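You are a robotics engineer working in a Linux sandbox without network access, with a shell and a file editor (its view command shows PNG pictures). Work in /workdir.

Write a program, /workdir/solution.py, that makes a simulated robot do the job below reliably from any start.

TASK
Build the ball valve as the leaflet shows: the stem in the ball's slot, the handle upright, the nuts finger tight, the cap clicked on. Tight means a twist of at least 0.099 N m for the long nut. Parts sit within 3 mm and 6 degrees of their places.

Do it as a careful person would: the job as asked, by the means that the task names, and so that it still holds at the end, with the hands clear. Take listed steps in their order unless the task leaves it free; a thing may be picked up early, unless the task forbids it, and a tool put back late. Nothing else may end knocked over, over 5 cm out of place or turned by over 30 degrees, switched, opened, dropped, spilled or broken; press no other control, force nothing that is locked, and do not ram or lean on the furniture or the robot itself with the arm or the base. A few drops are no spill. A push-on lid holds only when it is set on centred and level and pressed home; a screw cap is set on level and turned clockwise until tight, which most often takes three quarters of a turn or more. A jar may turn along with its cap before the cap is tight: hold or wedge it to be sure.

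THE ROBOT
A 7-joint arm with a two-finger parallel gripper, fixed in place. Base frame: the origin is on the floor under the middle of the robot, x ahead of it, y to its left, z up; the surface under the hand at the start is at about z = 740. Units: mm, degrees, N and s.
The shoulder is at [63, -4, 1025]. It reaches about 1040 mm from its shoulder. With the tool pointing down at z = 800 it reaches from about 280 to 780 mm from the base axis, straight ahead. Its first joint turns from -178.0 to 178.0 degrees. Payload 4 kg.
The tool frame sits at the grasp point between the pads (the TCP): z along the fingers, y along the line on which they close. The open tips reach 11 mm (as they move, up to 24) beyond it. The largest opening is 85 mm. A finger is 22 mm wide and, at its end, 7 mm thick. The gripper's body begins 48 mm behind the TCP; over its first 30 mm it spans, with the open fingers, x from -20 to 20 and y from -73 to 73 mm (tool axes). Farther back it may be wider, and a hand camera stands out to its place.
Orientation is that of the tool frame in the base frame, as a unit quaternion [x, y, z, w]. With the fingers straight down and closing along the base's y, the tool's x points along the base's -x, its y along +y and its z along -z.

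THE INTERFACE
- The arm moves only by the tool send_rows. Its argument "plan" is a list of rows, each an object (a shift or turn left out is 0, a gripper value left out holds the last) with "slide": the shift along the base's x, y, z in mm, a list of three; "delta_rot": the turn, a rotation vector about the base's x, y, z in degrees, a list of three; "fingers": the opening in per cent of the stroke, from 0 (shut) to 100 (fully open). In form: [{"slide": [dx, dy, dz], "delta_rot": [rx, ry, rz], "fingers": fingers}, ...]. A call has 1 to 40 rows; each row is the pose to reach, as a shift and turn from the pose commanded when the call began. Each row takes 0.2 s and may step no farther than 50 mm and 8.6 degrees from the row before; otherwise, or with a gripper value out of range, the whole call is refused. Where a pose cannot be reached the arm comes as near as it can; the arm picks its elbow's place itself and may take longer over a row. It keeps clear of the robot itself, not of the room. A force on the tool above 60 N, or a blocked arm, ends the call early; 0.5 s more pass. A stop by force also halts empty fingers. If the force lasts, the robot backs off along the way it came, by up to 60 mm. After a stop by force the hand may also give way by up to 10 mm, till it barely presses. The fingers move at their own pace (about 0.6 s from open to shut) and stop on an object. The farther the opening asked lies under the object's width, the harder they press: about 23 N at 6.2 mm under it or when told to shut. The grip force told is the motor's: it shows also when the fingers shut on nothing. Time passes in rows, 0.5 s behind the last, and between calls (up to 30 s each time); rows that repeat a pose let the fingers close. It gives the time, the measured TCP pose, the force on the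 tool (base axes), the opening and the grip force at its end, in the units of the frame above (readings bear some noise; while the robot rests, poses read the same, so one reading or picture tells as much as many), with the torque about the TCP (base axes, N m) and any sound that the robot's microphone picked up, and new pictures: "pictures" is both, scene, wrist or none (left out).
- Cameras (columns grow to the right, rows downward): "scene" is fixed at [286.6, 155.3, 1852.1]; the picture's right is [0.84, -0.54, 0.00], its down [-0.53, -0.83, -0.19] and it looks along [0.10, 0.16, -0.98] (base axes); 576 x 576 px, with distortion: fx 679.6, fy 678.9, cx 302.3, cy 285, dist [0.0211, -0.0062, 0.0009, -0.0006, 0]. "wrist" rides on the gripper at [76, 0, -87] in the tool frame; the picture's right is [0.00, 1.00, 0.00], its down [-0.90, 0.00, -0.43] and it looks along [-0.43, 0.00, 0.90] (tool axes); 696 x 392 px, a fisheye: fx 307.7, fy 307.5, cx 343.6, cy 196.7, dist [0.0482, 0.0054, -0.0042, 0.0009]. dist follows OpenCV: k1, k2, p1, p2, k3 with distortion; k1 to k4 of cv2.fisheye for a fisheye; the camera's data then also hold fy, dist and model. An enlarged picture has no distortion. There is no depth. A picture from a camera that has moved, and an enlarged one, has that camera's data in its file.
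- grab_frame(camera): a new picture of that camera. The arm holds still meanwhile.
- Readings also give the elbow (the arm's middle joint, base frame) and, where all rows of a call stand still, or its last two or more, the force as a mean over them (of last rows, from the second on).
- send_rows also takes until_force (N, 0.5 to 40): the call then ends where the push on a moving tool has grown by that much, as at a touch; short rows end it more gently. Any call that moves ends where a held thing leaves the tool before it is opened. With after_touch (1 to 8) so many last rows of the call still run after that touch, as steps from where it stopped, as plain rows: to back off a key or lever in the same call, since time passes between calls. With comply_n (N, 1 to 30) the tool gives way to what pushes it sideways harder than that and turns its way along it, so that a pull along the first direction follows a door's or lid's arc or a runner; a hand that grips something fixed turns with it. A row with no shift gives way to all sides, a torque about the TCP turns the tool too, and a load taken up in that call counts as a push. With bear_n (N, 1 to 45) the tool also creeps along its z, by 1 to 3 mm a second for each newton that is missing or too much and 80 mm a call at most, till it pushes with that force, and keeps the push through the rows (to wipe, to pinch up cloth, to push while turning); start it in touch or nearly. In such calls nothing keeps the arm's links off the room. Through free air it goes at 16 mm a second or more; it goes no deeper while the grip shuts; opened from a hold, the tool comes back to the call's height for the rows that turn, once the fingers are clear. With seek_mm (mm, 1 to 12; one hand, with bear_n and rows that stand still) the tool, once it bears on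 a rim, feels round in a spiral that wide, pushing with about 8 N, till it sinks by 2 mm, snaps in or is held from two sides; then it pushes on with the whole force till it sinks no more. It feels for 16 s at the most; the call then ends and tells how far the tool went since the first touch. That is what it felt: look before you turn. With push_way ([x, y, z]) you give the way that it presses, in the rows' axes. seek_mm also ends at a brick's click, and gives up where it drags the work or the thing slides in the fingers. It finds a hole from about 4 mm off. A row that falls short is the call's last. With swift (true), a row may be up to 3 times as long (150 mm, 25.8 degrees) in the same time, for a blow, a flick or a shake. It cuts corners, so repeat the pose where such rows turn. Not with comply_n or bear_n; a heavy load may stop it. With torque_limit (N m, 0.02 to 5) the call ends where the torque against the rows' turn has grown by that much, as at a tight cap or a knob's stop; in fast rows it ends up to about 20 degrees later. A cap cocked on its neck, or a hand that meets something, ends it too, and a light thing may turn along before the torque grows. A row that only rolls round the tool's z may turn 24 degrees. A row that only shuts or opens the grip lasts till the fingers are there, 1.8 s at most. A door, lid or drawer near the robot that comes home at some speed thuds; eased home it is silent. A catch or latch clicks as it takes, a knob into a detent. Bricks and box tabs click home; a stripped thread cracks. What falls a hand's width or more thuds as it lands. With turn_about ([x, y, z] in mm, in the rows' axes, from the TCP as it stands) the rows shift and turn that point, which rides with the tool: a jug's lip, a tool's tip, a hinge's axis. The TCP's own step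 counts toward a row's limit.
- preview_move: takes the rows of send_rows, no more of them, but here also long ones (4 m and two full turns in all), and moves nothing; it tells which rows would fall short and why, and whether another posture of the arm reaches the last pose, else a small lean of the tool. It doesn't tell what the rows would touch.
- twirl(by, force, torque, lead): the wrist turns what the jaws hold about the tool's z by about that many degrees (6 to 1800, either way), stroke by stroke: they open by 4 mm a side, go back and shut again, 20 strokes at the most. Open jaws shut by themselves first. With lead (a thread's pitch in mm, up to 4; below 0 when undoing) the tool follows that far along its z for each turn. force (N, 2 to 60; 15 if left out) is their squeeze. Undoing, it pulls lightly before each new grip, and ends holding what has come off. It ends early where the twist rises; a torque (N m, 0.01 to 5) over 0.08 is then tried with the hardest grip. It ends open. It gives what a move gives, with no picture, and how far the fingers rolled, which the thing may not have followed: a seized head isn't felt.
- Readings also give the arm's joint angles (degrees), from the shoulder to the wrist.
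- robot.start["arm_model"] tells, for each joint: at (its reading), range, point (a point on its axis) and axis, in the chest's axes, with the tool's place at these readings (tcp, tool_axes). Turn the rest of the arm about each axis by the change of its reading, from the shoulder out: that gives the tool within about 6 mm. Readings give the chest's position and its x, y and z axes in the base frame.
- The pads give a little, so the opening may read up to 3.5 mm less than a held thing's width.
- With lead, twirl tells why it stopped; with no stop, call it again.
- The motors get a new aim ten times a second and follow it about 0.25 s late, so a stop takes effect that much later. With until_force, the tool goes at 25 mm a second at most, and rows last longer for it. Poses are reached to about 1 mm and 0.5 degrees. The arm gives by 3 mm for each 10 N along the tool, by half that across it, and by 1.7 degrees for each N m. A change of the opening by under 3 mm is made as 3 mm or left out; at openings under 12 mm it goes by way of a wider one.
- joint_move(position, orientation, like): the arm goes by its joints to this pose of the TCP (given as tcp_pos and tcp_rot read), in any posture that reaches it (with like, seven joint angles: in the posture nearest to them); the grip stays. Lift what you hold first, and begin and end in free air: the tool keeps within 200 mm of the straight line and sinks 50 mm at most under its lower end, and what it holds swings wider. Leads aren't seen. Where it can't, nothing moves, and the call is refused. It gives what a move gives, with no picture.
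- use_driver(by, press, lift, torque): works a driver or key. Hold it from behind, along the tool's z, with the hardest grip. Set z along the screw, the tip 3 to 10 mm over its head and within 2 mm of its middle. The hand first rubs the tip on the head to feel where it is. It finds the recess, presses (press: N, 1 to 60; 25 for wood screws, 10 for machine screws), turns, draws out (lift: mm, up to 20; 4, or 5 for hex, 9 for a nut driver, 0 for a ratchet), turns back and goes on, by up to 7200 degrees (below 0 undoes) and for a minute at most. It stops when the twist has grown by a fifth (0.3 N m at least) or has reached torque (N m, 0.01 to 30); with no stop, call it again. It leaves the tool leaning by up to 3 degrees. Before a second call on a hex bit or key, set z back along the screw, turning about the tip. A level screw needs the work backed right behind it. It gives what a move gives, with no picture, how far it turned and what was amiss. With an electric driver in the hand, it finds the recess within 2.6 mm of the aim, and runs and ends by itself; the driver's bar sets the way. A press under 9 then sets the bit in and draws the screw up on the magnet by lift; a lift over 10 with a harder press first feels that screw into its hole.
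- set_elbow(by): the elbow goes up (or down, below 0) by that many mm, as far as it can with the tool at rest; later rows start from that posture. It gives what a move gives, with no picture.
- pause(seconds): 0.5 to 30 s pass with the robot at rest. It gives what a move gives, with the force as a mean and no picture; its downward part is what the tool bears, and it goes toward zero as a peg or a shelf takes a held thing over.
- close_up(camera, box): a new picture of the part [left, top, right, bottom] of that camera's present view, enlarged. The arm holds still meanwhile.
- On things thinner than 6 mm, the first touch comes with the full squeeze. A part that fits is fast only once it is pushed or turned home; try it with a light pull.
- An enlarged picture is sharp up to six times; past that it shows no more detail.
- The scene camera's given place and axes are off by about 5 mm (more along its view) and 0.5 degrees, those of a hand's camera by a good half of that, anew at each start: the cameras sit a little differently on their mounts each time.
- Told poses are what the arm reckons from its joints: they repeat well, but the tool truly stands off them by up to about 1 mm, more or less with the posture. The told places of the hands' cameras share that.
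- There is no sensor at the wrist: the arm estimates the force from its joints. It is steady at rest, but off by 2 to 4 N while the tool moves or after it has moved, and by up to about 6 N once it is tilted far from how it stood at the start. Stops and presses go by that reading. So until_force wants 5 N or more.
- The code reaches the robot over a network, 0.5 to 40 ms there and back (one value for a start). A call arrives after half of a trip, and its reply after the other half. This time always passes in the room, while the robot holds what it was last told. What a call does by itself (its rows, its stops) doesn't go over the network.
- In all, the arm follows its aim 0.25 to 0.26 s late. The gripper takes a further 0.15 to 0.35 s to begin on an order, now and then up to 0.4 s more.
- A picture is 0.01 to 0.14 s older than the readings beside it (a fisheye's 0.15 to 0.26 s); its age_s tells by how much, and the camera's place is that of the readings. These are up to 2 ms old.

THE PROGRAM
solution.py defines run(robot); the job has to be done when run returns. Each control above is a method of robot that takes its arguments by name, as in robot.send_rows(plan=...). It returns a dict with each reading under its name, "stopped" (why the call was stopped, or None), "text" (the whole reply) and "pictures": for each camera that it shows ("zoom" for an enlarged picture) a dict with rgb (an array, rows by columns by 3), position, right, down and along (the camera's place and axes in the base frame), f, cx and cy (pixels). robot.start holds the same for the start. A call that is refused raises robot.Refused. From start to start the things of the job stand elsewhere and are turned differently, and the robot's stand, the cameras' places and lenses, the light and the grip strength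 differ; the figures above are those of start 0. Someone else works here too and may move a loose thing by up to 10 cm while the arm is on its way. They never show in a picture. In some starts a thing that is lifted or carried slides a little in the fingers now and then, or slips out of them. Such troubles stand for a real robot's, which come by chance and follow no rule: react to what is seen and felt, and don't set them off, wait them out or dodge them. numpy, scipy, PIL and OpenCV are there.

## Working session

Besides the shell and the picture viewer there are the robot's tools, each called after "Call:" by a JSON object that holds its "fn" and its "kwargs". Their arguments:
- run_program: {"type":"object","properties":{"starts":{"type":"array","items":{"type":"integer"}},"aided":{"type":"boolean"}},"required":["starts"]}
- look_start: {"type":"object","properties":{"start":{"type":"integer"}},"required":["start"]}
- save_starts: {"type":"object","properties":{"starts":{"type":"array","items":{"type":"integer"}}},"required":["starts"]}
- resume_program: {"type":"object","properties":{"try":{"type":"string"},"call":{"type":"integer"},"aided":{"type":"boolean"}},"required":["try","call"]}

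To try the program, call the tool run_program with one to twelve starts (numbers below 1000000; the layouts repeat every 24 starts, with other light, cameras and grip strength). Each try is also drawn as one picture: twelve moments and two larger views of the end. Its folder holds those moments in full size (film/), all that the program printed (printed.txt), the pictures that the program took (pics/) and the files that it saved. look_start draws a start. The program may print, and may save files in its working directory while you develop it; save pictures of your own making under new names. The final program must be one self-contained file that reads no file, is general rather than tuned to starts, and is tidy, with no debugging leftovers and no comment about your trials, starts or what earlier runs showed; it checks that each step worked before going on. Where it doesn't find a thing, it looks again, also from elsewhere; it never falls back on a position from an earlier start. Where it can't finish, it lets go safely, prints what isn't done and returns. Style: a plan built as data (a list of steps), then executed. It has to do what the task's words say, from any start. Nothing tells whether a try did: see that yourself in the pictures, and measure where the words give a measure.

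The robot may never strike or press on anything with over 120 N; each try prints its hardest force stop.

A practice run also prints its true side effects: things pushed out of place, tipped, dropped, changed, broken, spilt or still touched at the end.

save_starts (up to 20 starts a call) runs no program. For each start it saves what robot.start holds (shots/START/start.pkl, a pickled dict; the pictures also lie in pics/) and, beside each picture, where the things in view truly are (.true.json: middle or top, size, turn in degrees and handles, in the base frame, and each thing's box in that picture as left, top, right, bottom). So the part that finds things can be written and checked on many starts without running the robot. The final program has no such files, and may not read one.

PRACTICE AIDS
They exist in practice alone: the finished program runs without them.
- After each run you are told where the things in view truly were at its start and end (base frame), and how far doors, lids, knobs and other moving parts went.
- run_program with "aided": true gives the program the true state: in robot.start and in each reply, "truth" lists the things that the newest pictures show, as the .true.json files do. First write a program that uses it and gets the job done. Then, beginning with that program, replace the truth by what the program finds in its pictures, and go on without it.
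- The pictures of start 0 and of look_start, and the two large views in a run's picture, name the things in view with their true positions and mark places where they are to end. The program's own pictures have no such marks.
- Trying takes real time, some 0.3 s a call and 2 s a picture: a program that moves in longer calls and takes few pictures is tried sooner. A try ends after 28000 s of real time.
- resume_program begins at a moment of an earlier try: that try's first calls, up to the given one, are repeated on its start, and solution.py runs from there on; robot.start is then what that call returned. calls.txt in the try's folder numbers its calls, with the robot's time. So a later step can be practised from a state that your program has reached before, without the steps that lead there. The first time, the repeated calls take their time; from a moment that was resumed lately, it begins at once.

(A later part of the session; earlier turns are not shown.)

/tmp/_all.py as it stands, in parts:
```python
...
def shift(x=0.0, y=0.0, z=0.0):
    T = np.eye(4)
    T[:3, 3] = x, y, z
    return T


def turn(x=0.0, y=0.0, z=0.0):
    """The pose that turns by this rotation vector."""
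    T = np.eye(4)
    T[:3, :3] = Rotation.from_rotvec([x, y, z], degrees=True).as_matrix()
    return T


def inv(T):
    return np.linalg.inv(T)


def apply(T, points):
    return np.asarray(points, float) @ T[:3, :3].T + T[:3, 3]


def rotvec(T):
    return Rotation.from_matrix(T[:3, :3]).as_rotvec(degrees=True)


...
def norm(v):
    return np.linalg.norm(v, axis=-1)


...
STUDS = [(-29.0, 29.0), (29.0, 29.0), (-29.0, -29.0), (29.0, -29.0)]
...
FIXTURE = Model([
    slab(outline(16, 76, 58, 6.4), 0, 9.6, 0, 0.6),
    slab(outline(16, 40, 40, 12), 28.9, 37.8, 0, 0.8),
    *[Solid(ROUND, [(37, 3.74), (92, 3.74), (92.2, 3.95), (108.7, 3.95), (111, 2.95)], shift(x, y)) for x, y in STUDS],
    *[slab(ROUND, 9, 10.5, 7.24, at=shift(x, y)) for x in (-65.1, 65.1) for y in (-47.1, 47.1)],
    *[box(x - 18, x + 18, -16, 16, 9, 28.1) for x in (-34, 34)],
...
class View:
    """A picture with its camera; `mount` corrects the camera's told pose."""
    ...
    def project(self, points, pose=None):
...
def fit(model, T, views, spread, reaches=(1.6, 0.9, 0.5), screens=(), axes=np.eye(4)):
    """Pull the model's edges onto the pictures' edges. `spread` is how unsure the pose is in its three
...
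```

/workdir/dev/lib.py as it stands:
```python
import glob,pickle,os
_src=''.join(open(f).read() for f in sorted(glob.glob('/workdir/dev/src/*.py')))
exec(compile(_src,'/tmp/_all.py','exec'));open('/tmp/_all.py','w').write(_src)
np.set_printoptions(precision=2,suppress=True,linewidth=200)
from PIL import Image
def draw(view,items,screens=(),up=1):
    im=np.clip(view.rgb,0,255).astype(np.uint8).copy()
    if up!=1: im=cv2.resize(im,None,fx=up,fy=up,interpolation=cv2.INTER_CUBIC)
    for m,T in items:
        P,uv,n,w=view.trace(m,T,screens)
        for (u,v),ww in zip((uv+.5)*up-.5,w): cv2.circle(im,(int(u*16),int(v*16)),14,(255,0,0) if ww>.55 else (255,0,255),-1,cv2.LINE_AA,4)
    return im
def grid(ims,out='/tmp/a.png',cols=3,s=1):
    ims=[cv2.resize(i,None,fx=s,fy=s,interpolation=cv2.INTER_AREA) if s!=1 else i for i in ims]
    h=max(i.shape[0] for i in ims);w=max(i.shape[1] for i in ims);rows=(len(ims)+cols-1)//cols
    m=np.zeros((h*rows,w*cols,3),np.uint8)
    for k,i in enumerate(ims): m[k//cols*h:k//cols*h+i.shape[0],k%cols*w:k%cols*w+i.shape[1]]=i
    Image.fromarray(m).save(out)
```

Call:
{"fn": "run_program", "kwargs": {"starts": [36,37,38,39,40,41,42,43,44,45,46,47], "aided": true}}

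```text
start 36: the program ran to its end; ended at 31 s after 28 calls; force stops 0; side effects: none; picture: runs/020_start36/film.png
truly, at the start (base frame, mm): body seal middle [575.0, 276.0, 755.0], turned -90.0 degrees; body seal middle [575.0, 357.0, 755.0], turned -98.0 degrees; ball seat middle [641.0, 137.0, 746.0], turned 100.0 degrees; ball seat middle [498.0, 372.0, 745.0], turned -69.0 degrees; slotted ball middle [769.0, 315.0, 756.0], turned 8.0 degrees; centre body middle [421.0, 199.0, 763.0], turned -15.0 degrees; upper valve end middle [308.0, 43.0, 755.0], turned 62.0 degrees; stud washer middle [566.0, -58.0, 755.0], turned -100.0 degrees; stud washer middle [582.0, -124.0, 747.0], turned -89.0 degrees; stud washer middle [530.0, -115.0, 747.0], turned -91.0 degrees; stud washer middle [547.0, -175.0, 747.0], turned -83.0 degrees; valve stem middle [410.0, -57.0, 752.0], turned -90.0 degrees; gland ring middle [415.0, -109.0, 757.0], turned -90.0 degrees; wing handle middle [415.0, -161.0, 781.0], turned -90.0 degrees; long nut middle [522.0, 223.0, 746.0], turned 144.0 degrees; long nut middle [342.0, -46.0, 746.0], turned 122.0 degrees
truly, at the end (base frame, mm): body seal middle [575.0, 276.0, 755.0], turned -90.0 degrees; body seal middle [575.0, 357.0, 755.0], turned -98.0 degrees; ball seat middle [641.0, 137.0, 746.0], turned 100.0 degrees; ball seat middle [498.0, 372.0, 745.0], turned -69.0 degrees; slotted ball middle [769.0, 315.0, 756.0], turned 8.0 degrees; centre body middle [421.0, 199.0, 763.0], turned -15.0 degrees; upper valve end middle [308.0, 43.0, 755.0], turned 62.0 degrees; stud washer middle [566.0, -58.0, 755.0], turned -100.0 degrees; stud washer middle [582.0, -124.0, 747.0], turned -89.0 degrees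; stud washer middle [530.0, -115.0, 747.0], turned -91.0 degrees; stud washer middle [547.0, -175.0, 747.0], turned -83.0 degrees; valve stem middle [410.0, -57.0, 752.0], turned -90.0 degrees; gland ring middle [415.0, -109.0, 757.0], turned -90.0 degrees; wing handle middle [415.0, -161.0, 781.0], turned -90.0 degrees; long nut middle [522.0, 223.0, 746.0], turned 144.0 degrees; long nut middle [342.0, -46.0, 746.0], turned 122.0 degrees
1798680482.9757898 1798680512.1870873

start 37: the program ran to its end; ended at 30 s after 28 calls; force stops 0; side effects: none; picture: runs/020_start37/film.png
truly, at the start (base frame, mm): body seal middle [580.0, 222.0, 755.0], turned -94.0 degrees; body seal middle [575.0, 304.0, 755.0], turned -90.0 degrees; ball seat middle [349.0, -65.0, 746.0], turned -109.0 degrees; ball seat middle [443.0, 277.0, 745.0], turned -85.0 degrees; slotted ball middle [390.0, 83.0, 756.0], turned 170.0 degrees; centre body middle [351.0, 209.0, 763.0], turned 152.0 degrees; upper valve end middle [490.0, 373.0, 755.0], turned -1.0 degrees; stud washer middle [560.0, -125.0, 747.0], turned -96.0 degrees; stud washer middle [580.0, -160.0, 755.0], turned -90.0 degrees; stud washer middle [540.0, -179.0, 747.0], turned -81.0 degrees; stud washer middle [553.0, -243.0, 747.0], turned -107.0 degrees; valve stem middle [400.0, -123.0, 752.0], turned -93.0 degrees; gland ring middle [415.0, -159.0, 757.0], turned -90.0 degrees; wing handle middle [415.0, -211.0, 781.0], turned -90.0 degrees; long nut middle [484.0, 207.0, 746.0], turned -58.0 degrees; long nut middle [419.0, -394.0, 746.0], turned -30.0 degrees
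truly, at the end (base frame, mm): body seal middle [580.0, 222.0, 755.0], turned -94.0 degrees; body seal middle [575.0, 304.0, 755.0], turned -90.0 degrees; ball seat middle [349.0, -65.0, 746.0], turned -109.0 degrees; ball seat middle [443.0, 277.0, 745.0], turned -85.0 degrees; slotted ball middle [390.0, 83.0, 756.0], turned 170.0 degrees; centre body middle [351.0, 209.0, 763.0], turned 152.0 degrees; upper valve end middle [490.0, 373.0, 755.0], turned -1.0 degrees; stud washer middle [560.0, -125.0, 747.0], turned -96.0 degrees; stud washer middle [580.0, -160.0, 755.0], turned -90.0 degrees; stud washer middle [540.0, -179.0, 747.0], turned -81.0 degrees; stud washer middle [553.0, -243.0, 747.0], turned -107.0 degrees; valve stem middle [400.0, -123.0, 752.0], turned -93.0 degrees; gland ring middle [415.0, -159.0, 757.0], turned -90.0 degrees; wing handle middle [415.0, -211.0, 781.0], turned -90.0 degrees; long nut middle [484.0, 207.0, 746.0], turned -58.0 degrees; long nut middle [419.0, -394.0, 746.0], turned -30.0 degrees
1798680466.405054 1798680497.4184682

start 38: the program ran to its end; ended at 32 s after 28 calls; force stops 0; side effects: none; picture: runs/020_start38/film.png
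truly, at the start (base frame, mm): body seal middle [353.0, 673.0, 755.0], turned -45.0 degrees; body seal middle [298.0, 728.0, 755.0], turned -45.0 degrees; ball seat middle [355.0, 409.0, 746.0], turned -126.0 degrees; ball seat middle [255.0, 617.0, 745.0], turned -78.0 degrees; slotted ball middle [108.0, 694.0, 756.0], turned 144.0 degrees; centre body middle [250.0, 452.0, 763.0], turned 20.0 degrees; upper valve end middle [159.0, 574.0, 755.0], turned 63.0 degrees; stud washer middle [594.0, 386.0, 747.0], turned -45.0 degrees; stud washer middle [616.0, 348.0, 747.0], turned -30.0 degrees; stud washer middle [654.0, 369.0, 752.0], turned -48.0 degrees; stud washer middle [675.0, 328.0, 747.0], turned -35.0 degrees; valve stem middle [474.0, 321.0, 752.0], turned -45.0 degrees; gland ring middle [512.0, 287.0, 757.0], turned -45.0 degrees; wing handle middle [549.0, 250.0, 781.0], turned -45.0 degrees; long nut middle [613.0, 152.0, 746.0], turned -48.0 degrees; long nut middle [327.0, 312.0, 746.0], turned 145.0 degrees
truly, at the end (base frame, mm): body seal middle [353.0, 673.0, 755.0], turned -45.0 degrees; body seal middle [298.0, 728.0, 755.0], turned -45.0 degrees; ball seat middle [355.0, 409.0, 746.0], turned -126.0 degrees; ball seat middle [255.0, 617.0, 745.0], turned -78.0 degrees; slotted ball middle [108.0, 694.0, 756.0], turned 144.0 degrees; centre body middle [250.0, 452.0, 763.0], turned 20.0 degrees; upper valve end middle [159.0, 574.0, 755.0], turned 63.0 degrees; stud washer middle [594.0, 386.0, 747.0], turned -45.0 degrees; stud washer middle [616.0, 348.0, 747.0], turned -30.0 degrees; stud washer middle [654.0, 369.0, 752.0], turned -48.0 degrees; stud washer middle [675.0, 328.0, 747.0], turned -35.0 degrees; valve stem middle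 [474.0, 321.0, 752.0], turned -45.0 degrees; gland ring middle [512.0, 287.0, 757.0], turned -45.0 degrees; wing handle middle [549.0, 250.0, 781.0], turned -45.0 degrees; long nut middle [613.0, 152.0, 746.0], turned -48.0 degrees; long nut middle [327.0, 312.0, 746.0], turned 145.0 degrees
1798680482.9626288 1798680510.3388894

start 39: the program ran to its end; ended at 32 s after 28 calls; force stops 0; side effects: none; picture: runs/020_start39/film.png
truly, at the start (base frame, mm): body seal middle [353.0, 602.0, 755.0], turned -45.0 degrees; body seal middle [292.0, 655.0, 755.0], turned -44.0 degrees; ball seat middle [316.0, 307.0, 746.0], turned -119.0 degrees; ball seat middle [210.0, 561.0, 745.0], turned -70.0 degrees; slotted ball middle [364.0, 795.0, 756.0], turned -170.0 degrees; centre body middle [305.0, 450.0, 763.0], turned 169.0 degrees; upper valve end middle [124.0, 505.0, 755.0], turned -130.0 degrees; stud washer middle [591.0, 366.0, 755.0], turned -41.0 degrees; stud washer middle [633.0, 258.0, 747.0], turned -41.0 degrees; stud washer middle [608.0, 310.0, 747.0], turned -47.0 degrees; stud washer middle [665.0, 274.0, 747.0], turned -50.0 degrees; valve stem middle [472.0, 250.0, 752.0], turned -45.0 degrees; gland ring middle [512.0, 216.0, 757.0], turned -45.0 degrees; wing handle middle [549.0, 180.0, 781.0], turned -45.0 degrees; long nut middle [488.0, 533.0, 746.0], turned -54.0 degrees; long nut middle [642.0, 146.0, 746.0], turned -56.0 degrees
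truly, at the end (base frame, mm): body seal middle [353.0, 602.0, 755.0], turned -45.0 degrees; body seal middle [292.0, 655.0, 755.0], turned -44.0 degrees; ball seat middle [316.0, 307.0, 746.0], turned -119.0 degrees; ball seat middle [210.0, 561.0, 745.0], turned -70.0 degrees; slotted ball middle [364.0, 795.0, 756.0], turned -170.0 degrees; centre body middle [305.0, 450.0, 763.0], turned 169.0 degrees; upper valve end middle [124.0, 505.0, 755.0], turned -130.0 degrees; stud washer middle [591.0, 366.0, 755.0], turned -41.0 degrees; stud washer middle [633.0, 258.0, 747.0], turned -41.0 degrees; stud washer middle [608.0, 310.0, 747.0], turned -47.0 degrees; stud washer middle [665.0, 274.0, 747.0], turned -50.0 degrees; valve stem middle [472.0, 250.0, 752.0], turned -45.0 degrees; gland ring middle [512.0, 216.0, 757.0], turned -45.0 degrees; wing handle middle [549.0, 180.0, 781.0], turned -45.0 degrees; long nut middle [488.0, 533.0, 746.0], turned -54.0 degrees; long nut middle [642.0, 146.0, 746.0], turned -56.0 degrees
1798680462.5240257 1798680493.2751534

start 40: the program ran to its end; ended at 32 s after 28 calls; force stops 0; side effects: none; picture: runs/020_start40/film.png
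truly, at the start (base frame, mm): body seal middle [278.0, 599.0, 755.0], turned -42.0 degrees; body seal middle [220.0, 658.0, 755.0], turned -47.0 degrees; ball seat middle [512.0, 458.0, 746.0], turned 119.0 degrees; ball seat middle [148.0, 531.0, 745.0], turned -34.0 degrees; slotted ball middle [165.0, 353.0, 756.0], turned 61.0 degrees; centre body middle [267.0, 282.0, 763.0], turned -70.0 degrees; upper valve end middle [79.0, 597.0, 755.0], turned 142.0 degrees; stud washer middle [523.0, 368.0, 755.0], turned -45.0 degrees; stud washer middle [565.0, 261.0, 747.0], turned -33.0 degrees; stud washer middle [589.0, 235.0, 747.0], turned -47.0 degrees; stud washer middle [629.0, 262.0, 755.0], turned -45.0 degrees; valve stem middle [401.0, 250.0, 752.0], turned -45.0 degrees; gland ring middle [441.0, 216.0, 757.0], turned -45.0 degrees; wing handle middle [478.0, 180.0, 781.0], turned -45.0 degrees; long nut middle [533.0, 300.0, 752.0], turned 134.0 degrees; long nut middle [398.0, 297.0, 750.0], turned 143.0 degrees
truly, at the end (base frame, mm): body seal middle [278.0, 599.0, 755.0], turned -42.0 degrees; body seal middle [220.0, 658.0, 755.0], turned -47.0 degrees; ball seat middle [512.0, 458.0, 746.0], turned 119.0 degrees; ball seat middle [148.0, 531.0, 745.0], turned -34.0 degrees; slotted ball middle [165.0, 353.0, 756.0], turned 61.0 degrees; centre body middle [267.0, 282.0, 763.0], turned -70.0 degrees; upper valve end middle [79.0, 597.0, 755.0], turned 142.0 degrees; stud washer middle [523.0, 368.0, 755.0], turned -45.0 degrees; stud washer middle [565.0, 261.0, 747.0], turned -33.0 degrees; stud washer middle [589.0, 235.0, 747.0], turned -47.0 degrees; stud washer middle [629.0, 262.0, 755.0], turned -45.0 degrees; valve stem middle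 [401.0, 250.0, 752.0], turned -45.0 degrees; gland ring middle [441.0, 216.0, 757.0], turned -45.0 degrees; wing handle middle [478.0, 180.0, 781.0], turned -45.0 degrees; long nut middle [533.0, 300.0, 752.0], turned 134.0 degrees; long nut middle [398.0, 297.0, 750.0], turned 143.0 degrees
1798680465.4760206 1798680499.2754447

start 41: the program ran to its end; ended at 26 s after 27 calls; force stops 0; side effects: none; picture: runs/020_start41/film.png
truly, at the start (base frame, mm): body seal middle [720.0, 270.0, 755.0], turned -95.0 degrees; body seal middle [718.0, 355.0, 755.0], turned -83.0 degrees; ball seat middle [768.0, 501.0, 746.0], turned -148.0 degrees; ball seat middle [625.0, 328.0, 745.0], turned -95.0 degrees; slotted ball middle [559.0, 481.0, 756.0], turned -90.0 degrees; centre body middle [525.0, 276.0, 763.0], turned 105.0 degrees; upper valve end middle [534.0, 386.0, 755.0], turned -90.0 degrees; stud washer middle [696.0, -59.0, 747.0], turned -94.0 degrees; stud washer middle [731.0, -111.0, 755.0], turned -90.0 degrees; stud washer middle [730.0, -160.0, 755.0], turned -90.0 degrees; stud washer middle [732.0, -196.0, 747.0], turned -84.0 degrees; valve stem middle [550.0, -76.0, 752.0], turned -89.0 degrees; gland ring middle [565.0, -109.0, 757.0], turned -90.0 degrees; wing handle middle [565.0, -161.0, 781.0], turned -90.0 degrees; long nut middle [789.0, -4.0, 746.0], turned 60.0 degrees; long nut middle [515.0, 35.0, 746.0], turned -166.0 degrees
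truly, at the end (base frame, mm): body seal middle [720.0, 270.0, 755.0], turned -95.0 degrees; body seal middle [718.0, 355.0, 755.0], turned -83.0 degrees; ball seat middle [768.0, 501.0, 746.0], turned -148.0 degrees; ball seat middle [625.0, 328.0, 745.0], turned -95.0 degrees; slotted ball middle [559.0, 481.0, 756.0], turned -90.0 degrees; centre body middle [525.0, 276.0, 763.0], turned 105.0 degrees; upper valve end middle [534.0, 386.0, 755.0], turned -90.0 degrees; stud washer middle [696.0, -59.0, 747.0], turned -94.0 degrees; stud washer middle [731.0, -111.0, 755.0], turned -90.0 degrees; stud washer middle [730.0, -160.0, 755.0], turned -90.0 degrees; stud washer middle [732.0, -196.0, 747.0], turned -84.0 degrees; valve stem middle [550.0, -76.0, 752.0], turned -89.0 degrees; gland ring middle [565.0, -109.0, 757.0], turned -90.0 degrees; wing handle middle [565.0, -161.0, 781.0], turned -90.0 degrees; long nut middle [789.0, -4.0, 746.0], turned 60.0 degrees; long nut middle [515.0, 35.0, 746.0], turned -166.0 degrees
1798680464.8258665 1798680495.889261

start 42: the program ran to its end; ended at 25 s after 27 calls; force stops 0; side effects: none; picture: runs/020_start42/film.png
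truly, at the start (base frame, mm): body seal middle [708.0, -317.0, 755.0], turned -135.0 degrees; body seal middle [762.0, -254.0, 755.0], turned -136.0 degrees; ball seat middle [649.0, -362.0, 746.0], turned -67.0 degrees; ball seat middle [681.0, -208.0, 745.0], turned -117.0 degrees; slotted ball middle [582.0, -232.0, 756.0], turned 33.0 degrees; centre body middle [428.0, -313.0, 763.0], turned -121.0 degrees; upper valve end middle [803.0, -95.0, 755.0], turned -173.0 degrees; stud washer middle [400.0, -565.0, 747.0], turned -124.0 degrees; stud washer middle [438.0, -594.0, 755.0], turned -135.0 degrees; stud washer middle [350.0, -625.0, 747.0], turned -139.0 degrees; stud washer middle [410.0, -610.0, 747.0], turned -124.0 degrees; valve stem middle [357.0, -439.0, 752.0], turned -135.0 degrees; gland ring middle [322.0, -477.0, 757.0], turned -135.0 degrees; wing handle middle [286.0, -513.0, 781.0], turned -135.0 degrees; long nut middle [300.0, -710.0, 746.0], turned 116.0 degrees; long nut middle [147.0, -590.0, 746.0], turned -49.0 degrees
truly, at the end (base frame, mm): body seal middle [708.0, -317.0, 755.0], turned -135.0 degrees; body seal middle [762.0, -254.0, 755.0], turned -136.0 degrees; ball seat middle [649.0, -362.0, 746.0], turned -67.0 degrees; ball seat middle [681.0, -208.0, 745.0], turned -117.0 degrees; slotted ball middle [582.0, -232.0, 756.0], turned 33.0 degrees; centre body middle [428.0, -313.0, 763.0], turned -121.0 degrees; upper valve end middle [803.0, -95.0, 755.0], turned -173.0 degrees; stud washer middle [400.0, -565.0, 747.0], turned -124.0 degrees; stud washer middle [438.0, -594.0, 755.0], turned -135.0 degrees; stud washer middle [350.0, -625.0, 747.0], turned -139.0 degrees; stud washer middle [410.0, -610.0, 747.0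], turned -124.0 degrees; valve stem middle [357.0, -439.0, 752.0], turned -135.0 degrees; gland ring middle [322.0, -477.0, 757.0], turned -135.0 degrees; wing handle middle [286.0, -513.0, 781.0], turned -135.0 degrees; long nut middle [300.0, -710.0, 746.0], turned 116.0 degrees; long nut middle [147.0, -590.0, 746.0], turned -49.0 degrees
1798680480.3394873 1798680507.386413

start 43: the program ran to its end; ended at 31 s after 28 calls; force stops 0; side effects: none; picture: runs/020_start43/film.png
truly, at the start (base frame, mm): body seal middle [247.0, 708.0, 755.0], turned -45.0 degrees; body seal middle [194.0, 764.0, 755.0], turned -43.0 degrees; ball seat middle [322.0, 730.0, 746.0], turned 95.0 degrees; ball seat middle [76.0, 629.0, 745.0], turned -53.0 degrees; slotted ball middle [141.0, 537.0, 756.0], turned 55.0 degrees; centre body middle [-14.0, 672.0, 763.0], turned -160.0 degrees; upper valve end middle [212.0, 463.0, 755.0], turned 119.0 degrees; stud washer middle [459.0, 429.0, 747.0], turned -46.0 degrees; stud washer middle [516.0, 393.0, 747.0], turned -23.0 degrees; stud washer middle [563.0, 353.0, 747.0], turned -45.0 degrees; stud washer middle [594.0, 368.0, 755.0], turned -45.0 degrees; valve stem middle [366.0, 356.0, 752.0], turned -45.0 degrees; gland ring middle [406.0, 322.0, 757.0], turned -45.0 degrees; wing handle middle [443.0, 286.0, 781.0], turned -45.0 degrees; long nut middle [671.0, 324.0, 746.0], turned -125.0 degrees; long nut middle [199.0, 615.0, 746.0], turned -88.0 degrees
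truly, at the end (base frame, mm): body seal middle [247.0, 708.0, 755.0], turned -45.0 degrees; body seal middle [194.0, 764.0, 755.0], turned -43.0 degrees; ball seat middle [322.0, 730.0, 746.0], turned 95.0 degrees; ball seat middle [76.0, 629.0, 745.0], turned -53.0 degrees; slotted ball middle [141.0, 537.0, 756.0], turned 55.0 degrees; centre body middle [-14.0, 672.0, 763.0], turned -160.0 degrees; upper valve end middle [212.0, 463.0, 755.0], turned 119.0 degrees; stud washer middle [459.0, 429.0, 747.0], turned -46.0 degrees; stud washer middle [516.0, 393.0, 747.0], turned -23.0 degrees; stud washer middle [563.0, 353.0, 747.0], turned -45.0 degrees; stud washer middle [594.0, 368.0, 755.0], turned -45.0 degrees; valve stem middle [366.0, 356.0, 752.0], turned -45.0 degrees; gland ring middle [406.0, 322.0, 757.0], turned -45.0 degrees; wing handle middle [443.0, 286.0, 781.0], turned -45.0 degrees; long nut middle [671.0, 324.0, 746.0], turned -125.0 degrees; long nut middle [199.0, 615.0, 746.0], turned -88.0 degrees
1798680450.8124921 1798680482.6283882

start 44: the program ran to its end; ended at 32 s after 28 calls; force stops 0; side effects: none; picture: runs/020_start44/film.png
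truly, at the start (base frame, mm): body seal middle [317.0, 566.0, 755.0], turned -45.0 degrees; body seal middle [261.0, 632.0, 755.0], turned -43.0 degrees; ball seat middle [185.0, 395.0, 746.0], turned -73.0 degrees; ball seat middle [229.0, 485.0, 745.0], turned -33.0 degrees; slotted ball middle [260.0, 746.0, 756.0], turned -148.0 degrees; centre body middle [67.0, 515.0, 763.0], turned 136.0 degrees; upper valve end middle [282.0, 317.0, 755.0], turned 104.0 degrees; stud washer middle [554.0, 289.0, 747.0], turned -54.0 degrees; stud washer middle [584.0, 311.0, 747.0], turned -46.0 degrees; stud washer middle [570.0, 253.0, 747.0], turned -48.0 degrees; stud washer middle [643.0, 220.0, 751.0], turned -42.0 degrees; valve stem middle [436.0, 214.0, 752.0], turned -45.0 degrees; gland ring middle [477.0, 181.0, 757.0], turned -45.0 degrees; wing handle middle [513.0, 144.0, 781.0], turned -45.0 degrees; long nut middle [350.0, 267.0, 746.0], turned 108.0 degrees; long nut middle [771.0, 221.0, 746.0], turned -8.0 degrees
truly, at the end (base frame, mm): body seal middle [317.0, 566.0, 755.0], turned -45.0 degrees; body seal middle [261.0, 632.0, 755.0], turned -43.0 degrees; ball seat middle [185.0, 395.0, 746.0], turned -73.0 degrees; ball seat middle [229.0, 485.0, 745.0], turned -33.0 degrees; slotted ball middle [260.0, 746.0, 756.0], turned -148.0 degrees; centre body middle [67.0, 515.0, 763.0], turned 136.0 degrees; upper valve end middle [282.0, 317.0, 755.0], turned 104.0 degrees; stud washer middle [554.0, 289.0, 747.0], turned -54.0 degrees; stud washer middle [584.0, 311.0, 747.0], turned -46.0 degrees; stud washer middle [570.0, 253.0, 747.0], turned -48.0 degrees; stud washer middle [643.0, 220.0, 751.0], turned -42.0 degrees; valve stem middle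 [436.0, 214.0, 752.0], turned -45.0 degrees; gland ring middle [477.0, 181.0, 757.0], turned -45.0 degrees; wing handle middle [513.0, 144.0, 781.0], turned -45.0 degrees; long nut middle [350.0, 267.0, 746.0], turned 108.0 degrees; long nut middle [771.0, 221.0, 746.0], turned -8.0 degrees
1798680451.0538917 1798680481.402728

start 45: the program ran to its end; ended at 32 s after 28 calls; force stops 0; side effects: none; picture: runs/020_start45/film.png
truly, at the start (base frame, mm): body seal middle [247.0, 642.0, 755.0], turned -45.0 degrees; body seal middle [191.0, 692.0, 755.0], turned -45.0 degrees; ball seat middle [52.0, 782.0, 746.0], turned 29.0 degrees; ball seat middle [160.0, 622.0, 745.0], turned -36.0 degrees; slotted ball middle [253.0, 331.0, 756.0], turned 140.0 degrees; centre body middle [94.0, 491.0, 763.0], turned 96.0 degrees; upper valve end middle [-8.0, 663.0, 755.0], turned -99.0 degrees; stud washer middle [488.0, 403.0, 755.0], turned -45.0 degrees; stud washer middle [523.0, 368.0, 755.0], turned -45.0 degrees; stud washer middle [553.0, 305.0, 747.0], turned -41.0 degrees; stud washer middle [583.0, 287.0, 755.0], turned -49.0 degrees; valve stem middle [366.0, 285.0, 752.0], turned -45.0 degrees; gland ring middle [406.0, 252.0, 757.0], turned -45.0 degrees; wing handle middle [443.0, 215.0, 781.0], turned -45.0 degrees; long nut middle [304.0, 275.0, 746.0], turned 59.0 degrees; long nut middle [215.0, 423.0, 746.0], turned 69.0 degrees
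truly, at the end (base frame, mm): body seal middle [247.0, 642.0, 755.0], turned -45.0 degrees; body seal middle [191.0, 692.0, 755.0], turned -45.0 degrees; ball seat middle [52.0, 782.0, 746.0], turned 29.0 degrees; ball seat middle [160.0, 622.0, 745.0], turned -36.0 degrees; slotted ball middle [253.0, 331.0, 756.0], turned 140.0 degrees; centre body middle [94.0, 491.0, 763.0], turned 96.0 degrees; upper valve end middle [-8.0, 663.0, 755.0], turned -99.0 degrees; stud washer middle [488.0, 403.0, 755.0], turned -45.0 degrees; stud washer middle [523.0, 368.0, 755.0], turned -45.0 degrees; stud washer middle [553.0, 305.0, 747.0], turned -41.0 degrees; stud washer middle [583.0, 287.0, 755.0], turned -49.0 degrees; valve stem middle [366.0, 285.0, 752.0], turned -45.0 degrees; gland ring middle [406.0, 252.0, 757.0], turned -45.0 degrees; wing handle middle [443.0, 215.0, 781.0], turned -45.0 degrees; long nut middle [304.0, 275.0, 746.0], turned 59.0 degrees; long nut middle [215.0, 423.0, 746.0], turned 69.0 degrees
1798680450.9027464 1798680485.1638544

start 46: the program ran to its end; ended at 32 s after 28 calls; force stops 0; side effects: none; picture: runs/020_start46/film.png
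truly, at the start (base frame, mm): body seal middle [434.0, 606.0, 755.0], turned -45.0 degrees; body seal middle [364.0, 660.0, 755.0], turned -49.0 degrees; ball seat middle [613.0, 481.0, 746.0], turned 20.0 degrees; ball seat middle [318.0, 518.0, 745.0], turned -60.0 degrees; slotted ball middle [378.0, 475.0, 756.0], turned 115.0 degrees; centre body middle [276.0, 734.0, 763.0], turned -116.0 degrees; upper valve end middle [176.0, 558.0, 755.0], turned -50.0 degrees; stud washer middle [660.0, 350.0, 752.0], turned -49.0 degrees; stud washer middle [692.0, 293.0, 747.0], turned -32.0 degrees; stud washer middle [726.0, 246.0, 747.0], turned -45.0 degrees; stud washer middle [770.0, 262.0, 755.0], turned -54.0 degrees; valve stem middle [542.0, 250.0, 752.0], turned -45.0 degrees; gland ring middle [583.0, 216.0, 757.0], turned -45.0 degrees; wing handle middle [619.0, 180.0, 781.0], turned -45.0 degrees; long nut middle [467.0, 535.0, 746.0], turned 32.0 degrees; long nut middle [485.0, 288.0, 746.0], turned -175.0 degrees
truly, at the end (base frame, mm): body seal middle [434.0, 606.0, 755.0], turned -45.0 degrees; body seal middle [364.0, 660.0, 755.0], turned -49.0 degrees; ball seat middle [613.0, 481.0, 746.0], turned 20.0 degrees; ball seat middle [318.0, 518.0, 745.0], turned -60.0 degrees; slotted ball middle [378.0, 475.0, 756.0], turned 115.0 degrees; centre body middle [276.0, 734.0, 763.0], turned -116.0 degrees; upper valve end middle [176.0, 558.0, 755.0], turned -50.0 degrees; stud washer middle [660.0, 350.0, 752.0], turned -49.0 degrees; stud washer middle [692.0, 293.0, 747.0], turned -32.0 degrees; stud washer middle [726.0, 246.0, 747.0], turned -45.0 degrees; stud washer middle [770.0, 262.0, 755.0], turned -54.0 degrees; valve stem middle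 [542.0, 250.0, 752.0], turned -45.0 degrees; gland ring middle [583.0, 216.0, 757.0], turned -45.0 degrees; wing handle middle [619.0, 180.0, 781.0], turned -45.0 degrees; long nut middle [467.0, 535.0, 746.0], turned 32.0 degrees; long nut middle [485.0, 288.0, 746.0], turned -175.0 degrees
1798680449.4046695 1798680482.900316

start 47: the program ran to its end; ended at 30 s after 28 calls; force stops 0; side effects: none; picture: runs/020_start47/film.png
truly, at the start (base frame, mm): body seal middle [282.0, 602.0, 755.0], turned -45.0 degrees; body seal middle [227.0, 657.0, 755.0], turned -45.0 degrees; ball seat middle [433.0, 317.0, 746.0], turned 43.0 degrees; ball seat middle [195.0, 528.0, 745.0], turned -21.0 degrees; slotted ball middle [298.0, 746.0, 756.0], turned 108.0 degrees; centre body middle [332.0, 272.0, 763.0], turned -49.0 degrees; upper valve end middle [79.0, 663.0, 755.0], turned 166.0 degrees; stud washer middle [523.0, 368.0, 755.0], turned -45.0 degrees; stud washer middle [544.0, 301.0, 747.0], turned -46.0 degrees; stud washer middle [572.0, 268.0, 747.0], turned -37.0 degrees; stud washer middle [629.0, 262.0, 755.0], turned -45.0 degrees; valve stem middle [401.0, 250.0, 752.0], turned -45.0 degrees; gland ring middle [441.0, 216.0, 757.0], turned -45.0 degrees; wing handle middle [478.0, 180.0, 781.0], turned -45.0 degrees; long nut middle [605.0, 180.0, 750.0], turned -63.0 degrees; long nut middle [610.0, 128.0, 746.0], turned -152.0 degrees
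truly, at the end (base frame, mm): body seal middle [282.0, 602.0, 755.0], turned -45.0 degrees; body seal middle [227.0, 657.0, 755.0], turned -45.0 degrees; ball seat middle [433.0, 317.0, 746.0], turned 43.0 degrees; ball seat middle [195.0, 528.0, 745.0], turned -21.0 degrees; slotted ball middle [298.0, 746.0, 756.0], turned 108.0 degrees; centre body middle [332.0, 272.0, 763.0], turned -49.0 degrees; upper valve end middle [79.0, 663.0, 755.0], turned 166.0 degrees; stud washer middle [523.0, 368.0, 755.0], turned -45.0 degrees; stud washer middle [544.0, 301.0, 747.0], turned -46.0 degrees; stud washer middle [572.0, 268.0, 747.0], turned -37.0 degrees; stud washer middle [629.0, 262.0, 755.0], turned -45.0 degrees; valve stem middle [401.0, 250.0, 752.0], turned -45.0 degrees; gland ring middle [441.0, 216.0, 757.0], turned -45.0 degrees; wing handle middle [478.0, 180.0, 781.0], turned -45.0 degrees; long nut middle [605.0, 180.0, 750.0], turned -63.0 degrees; long nut middle [610.0, 128.0, 746.0], turned -152.0 degrees
1798680478.2467835 1798680507.1454496
```

```bash
cd /workdir/dev; mkdir -p data; for n in $(seq 24 47); do cp ../runs/0{19,20}_start$n/geo.pkl data/g$((n-24)).pkl 2>/dev/null; done; ls data | wc -l
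cat >> lib.py <<'E'
def T6(x): return shift(*x[:3])@turn(*x[3:])
def load(n):
    D=pickle.load(open(f'/workdir/dev/data/g{n}.pkl','rb'));U=[]
    for t in D['truth']:
        if not any(u['name']==t['name'] and norm(np.subtract(u['centre'],t['centre']))<4 for u in U): U.append(t)
    D['truth']=U;return D
E
python3 - <<'E'
from lib import *
from collections import Counter
for n in range(24):
    D=load(n);c=Counter(t['name'] for t in D['truth'])
    if n==0: print(c); print([ (t['name'],t['size'],t['yaw'],t['tilt'],apply(inv(D['S']),t['centre']).round()) for t in D['truth'] if c[t['name']]==1])
    elif c!=c0: print(n,c-c0,c0-c)
    if n==0:c0=c
D=load(17)
grid([z['rgb'] for z in D['survey']],cols=3,s=.7)
E
```

```text
0Traceback (most recent call last):
  File "<stdin>", line 4, in <module>
  File "/workdir/dev/lib.py", line 21, in load
    D=pickle.load(open(f'/workdir/dev/data/g{n}.pkl','rb'));U=[]
                  ~~~~^^^^^^^^^^^^^^^^^^^^^^^^^^^^^^^^^^^^
FileNotFoundError: [Errno 2] No such file or directory: '/workdir/dev/data/g0.pkl'
```

View /tmp/a.png

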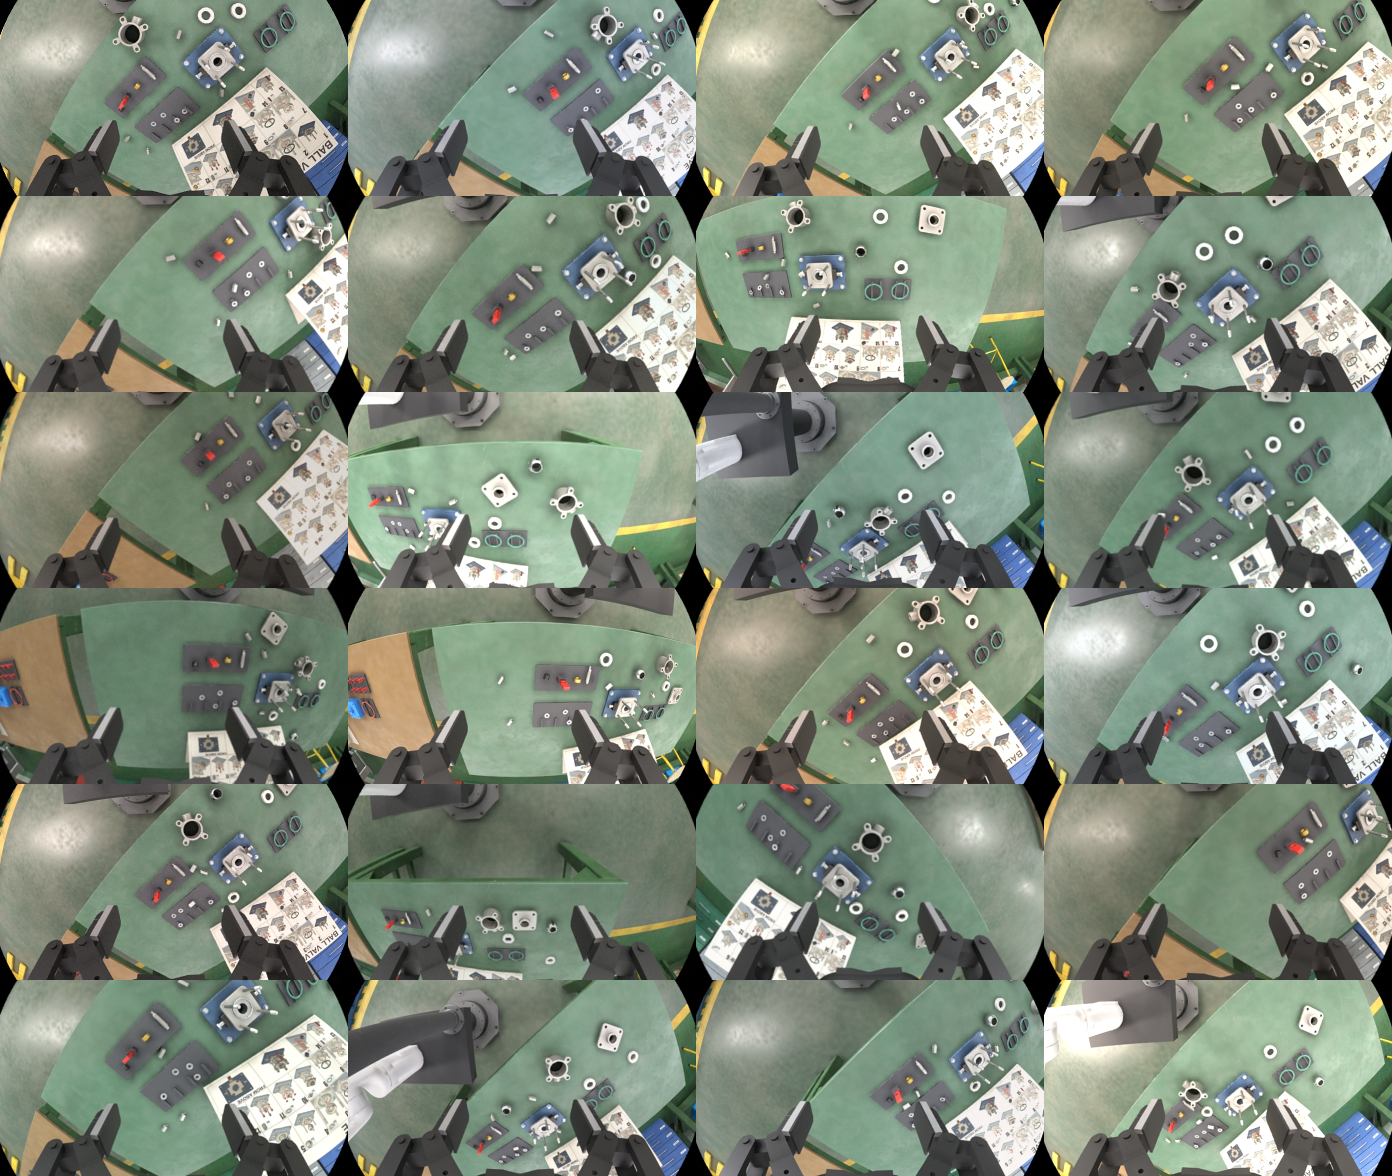

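```bash
cd /workdir/dev; ls ../runs/019_start24 ../runs/019_start24/pics | head -40; for n in $(seq 24 47); do cp ../runs/0*_start$n/geo.pkl data/g$((n-24)).pkl; done; ls data | wc -l
python3 - <<'E'
from lib import *
from collections import Counter
for n in range(24):
    D=load(n);c=Counter(t['name'] for t in D['truth'])
    if n==0: print(c); print([ (t['name'],t['size'],t['yaw'],t['tilt'],apply(inv(D['S']),t['centre']).round()) for t in D['truth'] if c[t['name']]==1])
    elif c!=c0: print(n,c-c0,c0-c)
    if n==0:c0=c
D=load(17)
grid([z['rgb'] for z in D['survey']],cols=3,s=.7)
E
```

```text
../runs/019_start24:
calls.txt
film
film.png
geo.pkl
pics
printed.txt
solution.py

../runs/019_start24/pics:
000_scene.json
000_scene.png
000_wrist.json
000_wrist.png
002_zoom.json
002_zoom.png
006_zoom.json
006_zoom.png
009_zoom.json
009_zoom.png
011_zoom.json
011_zoom.png
013_zoom.json
013_zoom.png
014_wrist.json
014_wrist.png
017_zoom.json
017_zoom.png
018_wrist.json
018_wrist.png
020_zoom.json
020_zoom.png
021_wrist.json
021_wrist.png
023_zoom.json
023_zoom.png
024_wrist.json
024_wrist.png
027_zoom.json
027_zoom.png
24
Counter({'stud washer': 4, 'body seal': 2, 'ball seat': 2, 'long nut': 2, 'slotted ball': 1, 'centre body': 1, 'upper valve end': 1, 'valve stem': 1, 'gland ring': 1, 'wing handle': 1})
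[('slotted ball', [41.0, 41.0, 32.0], -95.0, 0, array([-120., -188.,   16.])), ('centre body', [74.0, 83.0, 46.0], -112.0, 0, array([ 104., -209.,   23.])), ('upper valve end', [80.0, 80.0, 29.0], -144.0, 0, array([-290., -186.,   15.])), ('valve stem', [12.0, 12.0, 56.0], -45.0, 90, array([ 157., -105.,   12.])), ('gland ring', [22.0, 22.0, 10.0], -45.0, 90, array([ 209., -101.,   17.])), ('wing handle', [18.0, 69.0, 8.0], -45.0, 90, array([ 260., -100.,   41.]))]
7 Counter({'long nut': 1}) Counter()
```

View /tmp/a.png

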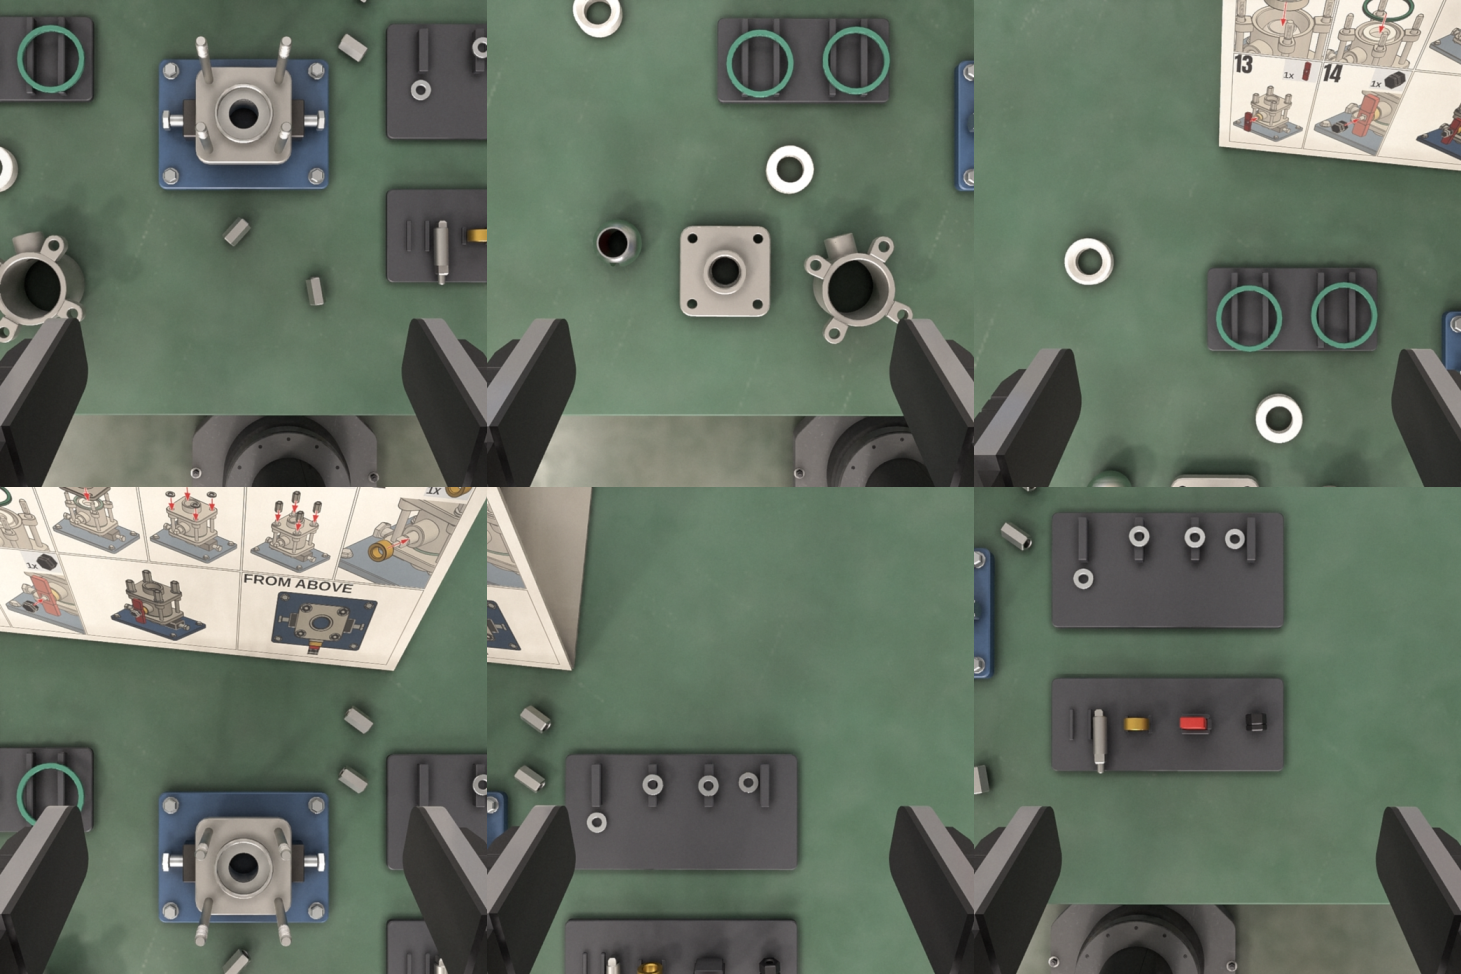

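```bash
cd /workdir/dev; cat > t7.py <<'E'
from lib import *
import time
def calibrate(views,F):
    marks=np.array([(x,y,z) for x,y in STUDS for z in (38,110)]+[(x,y,10) for x in(-76,76) for y in(-58,58)])
    seen=[];ag=[]
    for v in views:
        T,a=fit(FIXTURE,F,[v],(8,8,6,.5,.5,3),(9,6,3.5,2,1,.5));ag.append(a)
        seen.append(v.project(apply(T,marks)))
    def res(x):
        m=T6(x[:6]);G=F@T6(x[6:12]);r=[x[:6]/[2,2,3,.3,.3,.3],x[6:12]/[20,20,1,.1,.1,5]]
        for i,(v,uv) in enumerate(zip(views,seen)):
            d=x[12+6*i:18+6*i];r+=[d/[.3,.3,.3,.04,.04,.04],(v.project(apply(G,marks),v.told@m@T6(d))-uv).ravel()/.4]
        return np.concatenate(r)
    s=least_squares(res,np.zeros(12+6*len(views)));x=s.x
    return x[:6],F@T6(x[6:12]),ag,s.cost
if __name__=='__main__':
  out={}
  for n in range(24):
    D=load(n);t=time.time();m,F,ag,c=calibrate([View(z) for z in D['fix']],D['S']);out[n]=(m,F)
    R=inv(D['S'])@F;print(n,m,R[:3,3],rotvec(R),np.array(ag),round(c,1),round(time.time()-t,1))
  pickle.dump(out,open('data/cal.pkl','wb'))
E
python3 t7.py
```

```text
0 [-3.5  -0.45  1.87 -0.14 -0.16 -0.09] [-0.27 -1.24  0.04] [-0.05  0.03 -0.02] [0.73 0.72 0.71 0.72] 5.3 1.6
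1 [-1.55  0.28  1.02  0.06  0.22 -0.29] [0.68 0.54 0.08] [ 0.09  0.01 -0.07] [0.71 0.7  0.68 0.7 ] 5.6 1.6
2 [-0.56  0.51 -2.53 -0.21  0.14  0.14] [-1.51  0.58  0.18] [-0.05  0.04  0.05] [0.73 0.72 0.71 0.74] 4.6 1.7
3 [ 0.45  1.96 -2.82 -0.13 -0.06 -0.11] [ 0.57  0.63 -0.39] [ 0.02 -0.02  0.06] [0.67 0.67 0.63 0.68] 10.4 1.6
4 [ 2.38  0.91  4.04  0.    0.34 -0.19] [-0.73 -1.    0.66] [ 0.02 -0.01  0.03] [0.71 0.7  0.67 0.71] 5.9 1.6
5 [ 0.77  1.92  0.66  0.25  0.28 -0.05] [ 0.15 -0.57 -0.3 ] [-0.06 -0.03  0.13] [0.71 0.69 0.67 0.71] 4.7 1.6
6 [-1.1  -3.37  0.13  0.24  0.1   0.  ] [ 0.41 -0.41  0.3 ] [-0.08 -0.01 -0.1 ] [0.73 0.69 0.69 0.71] 6.0 1.6
7 [ 2.18  1.03  2.06  0.1   0.07 -0.09] [-1.12 -0.33  0.37] [-0.07  0.    0.03] [0.72 0.7  0.7  0.73] 3.1 1.6
8 [ 1.54  0.46 -6.84  0.05  0.36  0.16] [-1.35  0.4  -0.29] [-0.03 -0.02  0.01] [0.72 0.71 0.69 0.71] 5.5 1.6
9 [-2.32  0.04 -3.57  0.1   0.24  0.1 ] [-0.38 -0.88  0.18] [ 0.03  0.04 -0.1 ] [0.74 0.73 0.73 0.76] 3.9 1.6
10 [-4.67 -0.13  2.88 -0.1   0.4   0.2 ] [0.28 0.69 0.71] [ 0.04 -0.06  0.09] [0.74 0.7  0.7  0.74] 11.1 1.6
11 [ 2.99  0.44  1.96 -0.04 -0.1  -0.18] [0.34 0.23 0.2 ] [-0.01 -0.04  0.04] [0.75 0.72 0.7  0.73] 5.1 1.6
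12 [-0.97  1.77  1.26  0.27  0.05 -0.22] [-0.15 -0.62 -0.46] [ 0.01  0.03 -0.37] [0.72 0.72 0.71 0.75] 4.3 1.6
13 [0.35 1.74 5.47 0.21 0.08 0.03] [0.18 0.15 0.08] [-0.11 -0.04 -0.09] [0.73 0.7  0.68 0.71] 9.2 1.6
14 [-1.5   0.53 -0.29 -0.09 -0.36  0.1 ] [-1.07  0.98  0.45] [ 0.06  0.09 -0.04] [0.74 0.72 0.7  0.73] 4.5 1.6
15 [-1.31 -1.84  1.31  0.   -0.02 -0.07] [-1.98 -0.24  0.76] [ 0.04  0.05 -0.03] [0.74 0.73 0.74 0.75] 4.0 1.7
16 [ 1.21  4.4   0.92  0.07  0.01 -0.15] [0.33 0.16 0.33] [-0.01  0.02 -0.03] [0.75 0.71 0.7  0.74] 5.2 1.7
17 [-0.1   0.35 -0.6   0.23 -0.05 -0.08] [0.51 1.71 0.05] [0.16 0.01 0.02] [0.73 0.69 0.69 0.7 ] 4.1 1.7
18 [-0.33  2.74  0.53  0.03  0.15 -0.06] [-1.03 -0.15  0.13] [ 0.04  0.02 -0.01] [0.68 0.65 0.65 0.7 ] 7.3 1.8
19 [ 0.58  0.68 -3.47  0.06  0.02 -0.24] [0.71 0.46 0.19] [-0.11  0.03 -0.24] [0.72 0.67 0.65 0.69] 5.9 1.7
20 [ 0.38 -1.76  2.98  0.09 -0.18  0.01] [-0.85 -0.49  0.6 ] [-0.03 -0.07  0.11] [0.72 0.68 0.68 0.7 ] 6.4 1.7
21 [-0.21  1.59 -6.15 -0.31  0.13 -0.09] [-0.75 -1.33 -0.41] [-0.01  0.06  0.03] [0.72 0.69 0.67 0.71] 6.2 1.7
22 [ 2.92  0.13  2.41  0.05 -0.09 -0.35] [-0.67 -0.02  0.3 ] [0.09 0.03 0.05] [0.74 0.71 0.69 0.73] 8.1 1.8
23 [-1.01 -0.07 -1.52 -0.39 -0.32  0.17] [-0.42  0.1   0.54] [ 0.   -0.03  0.04] [0.75 0.72 0.72 0.72] 6.7 1.7
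```

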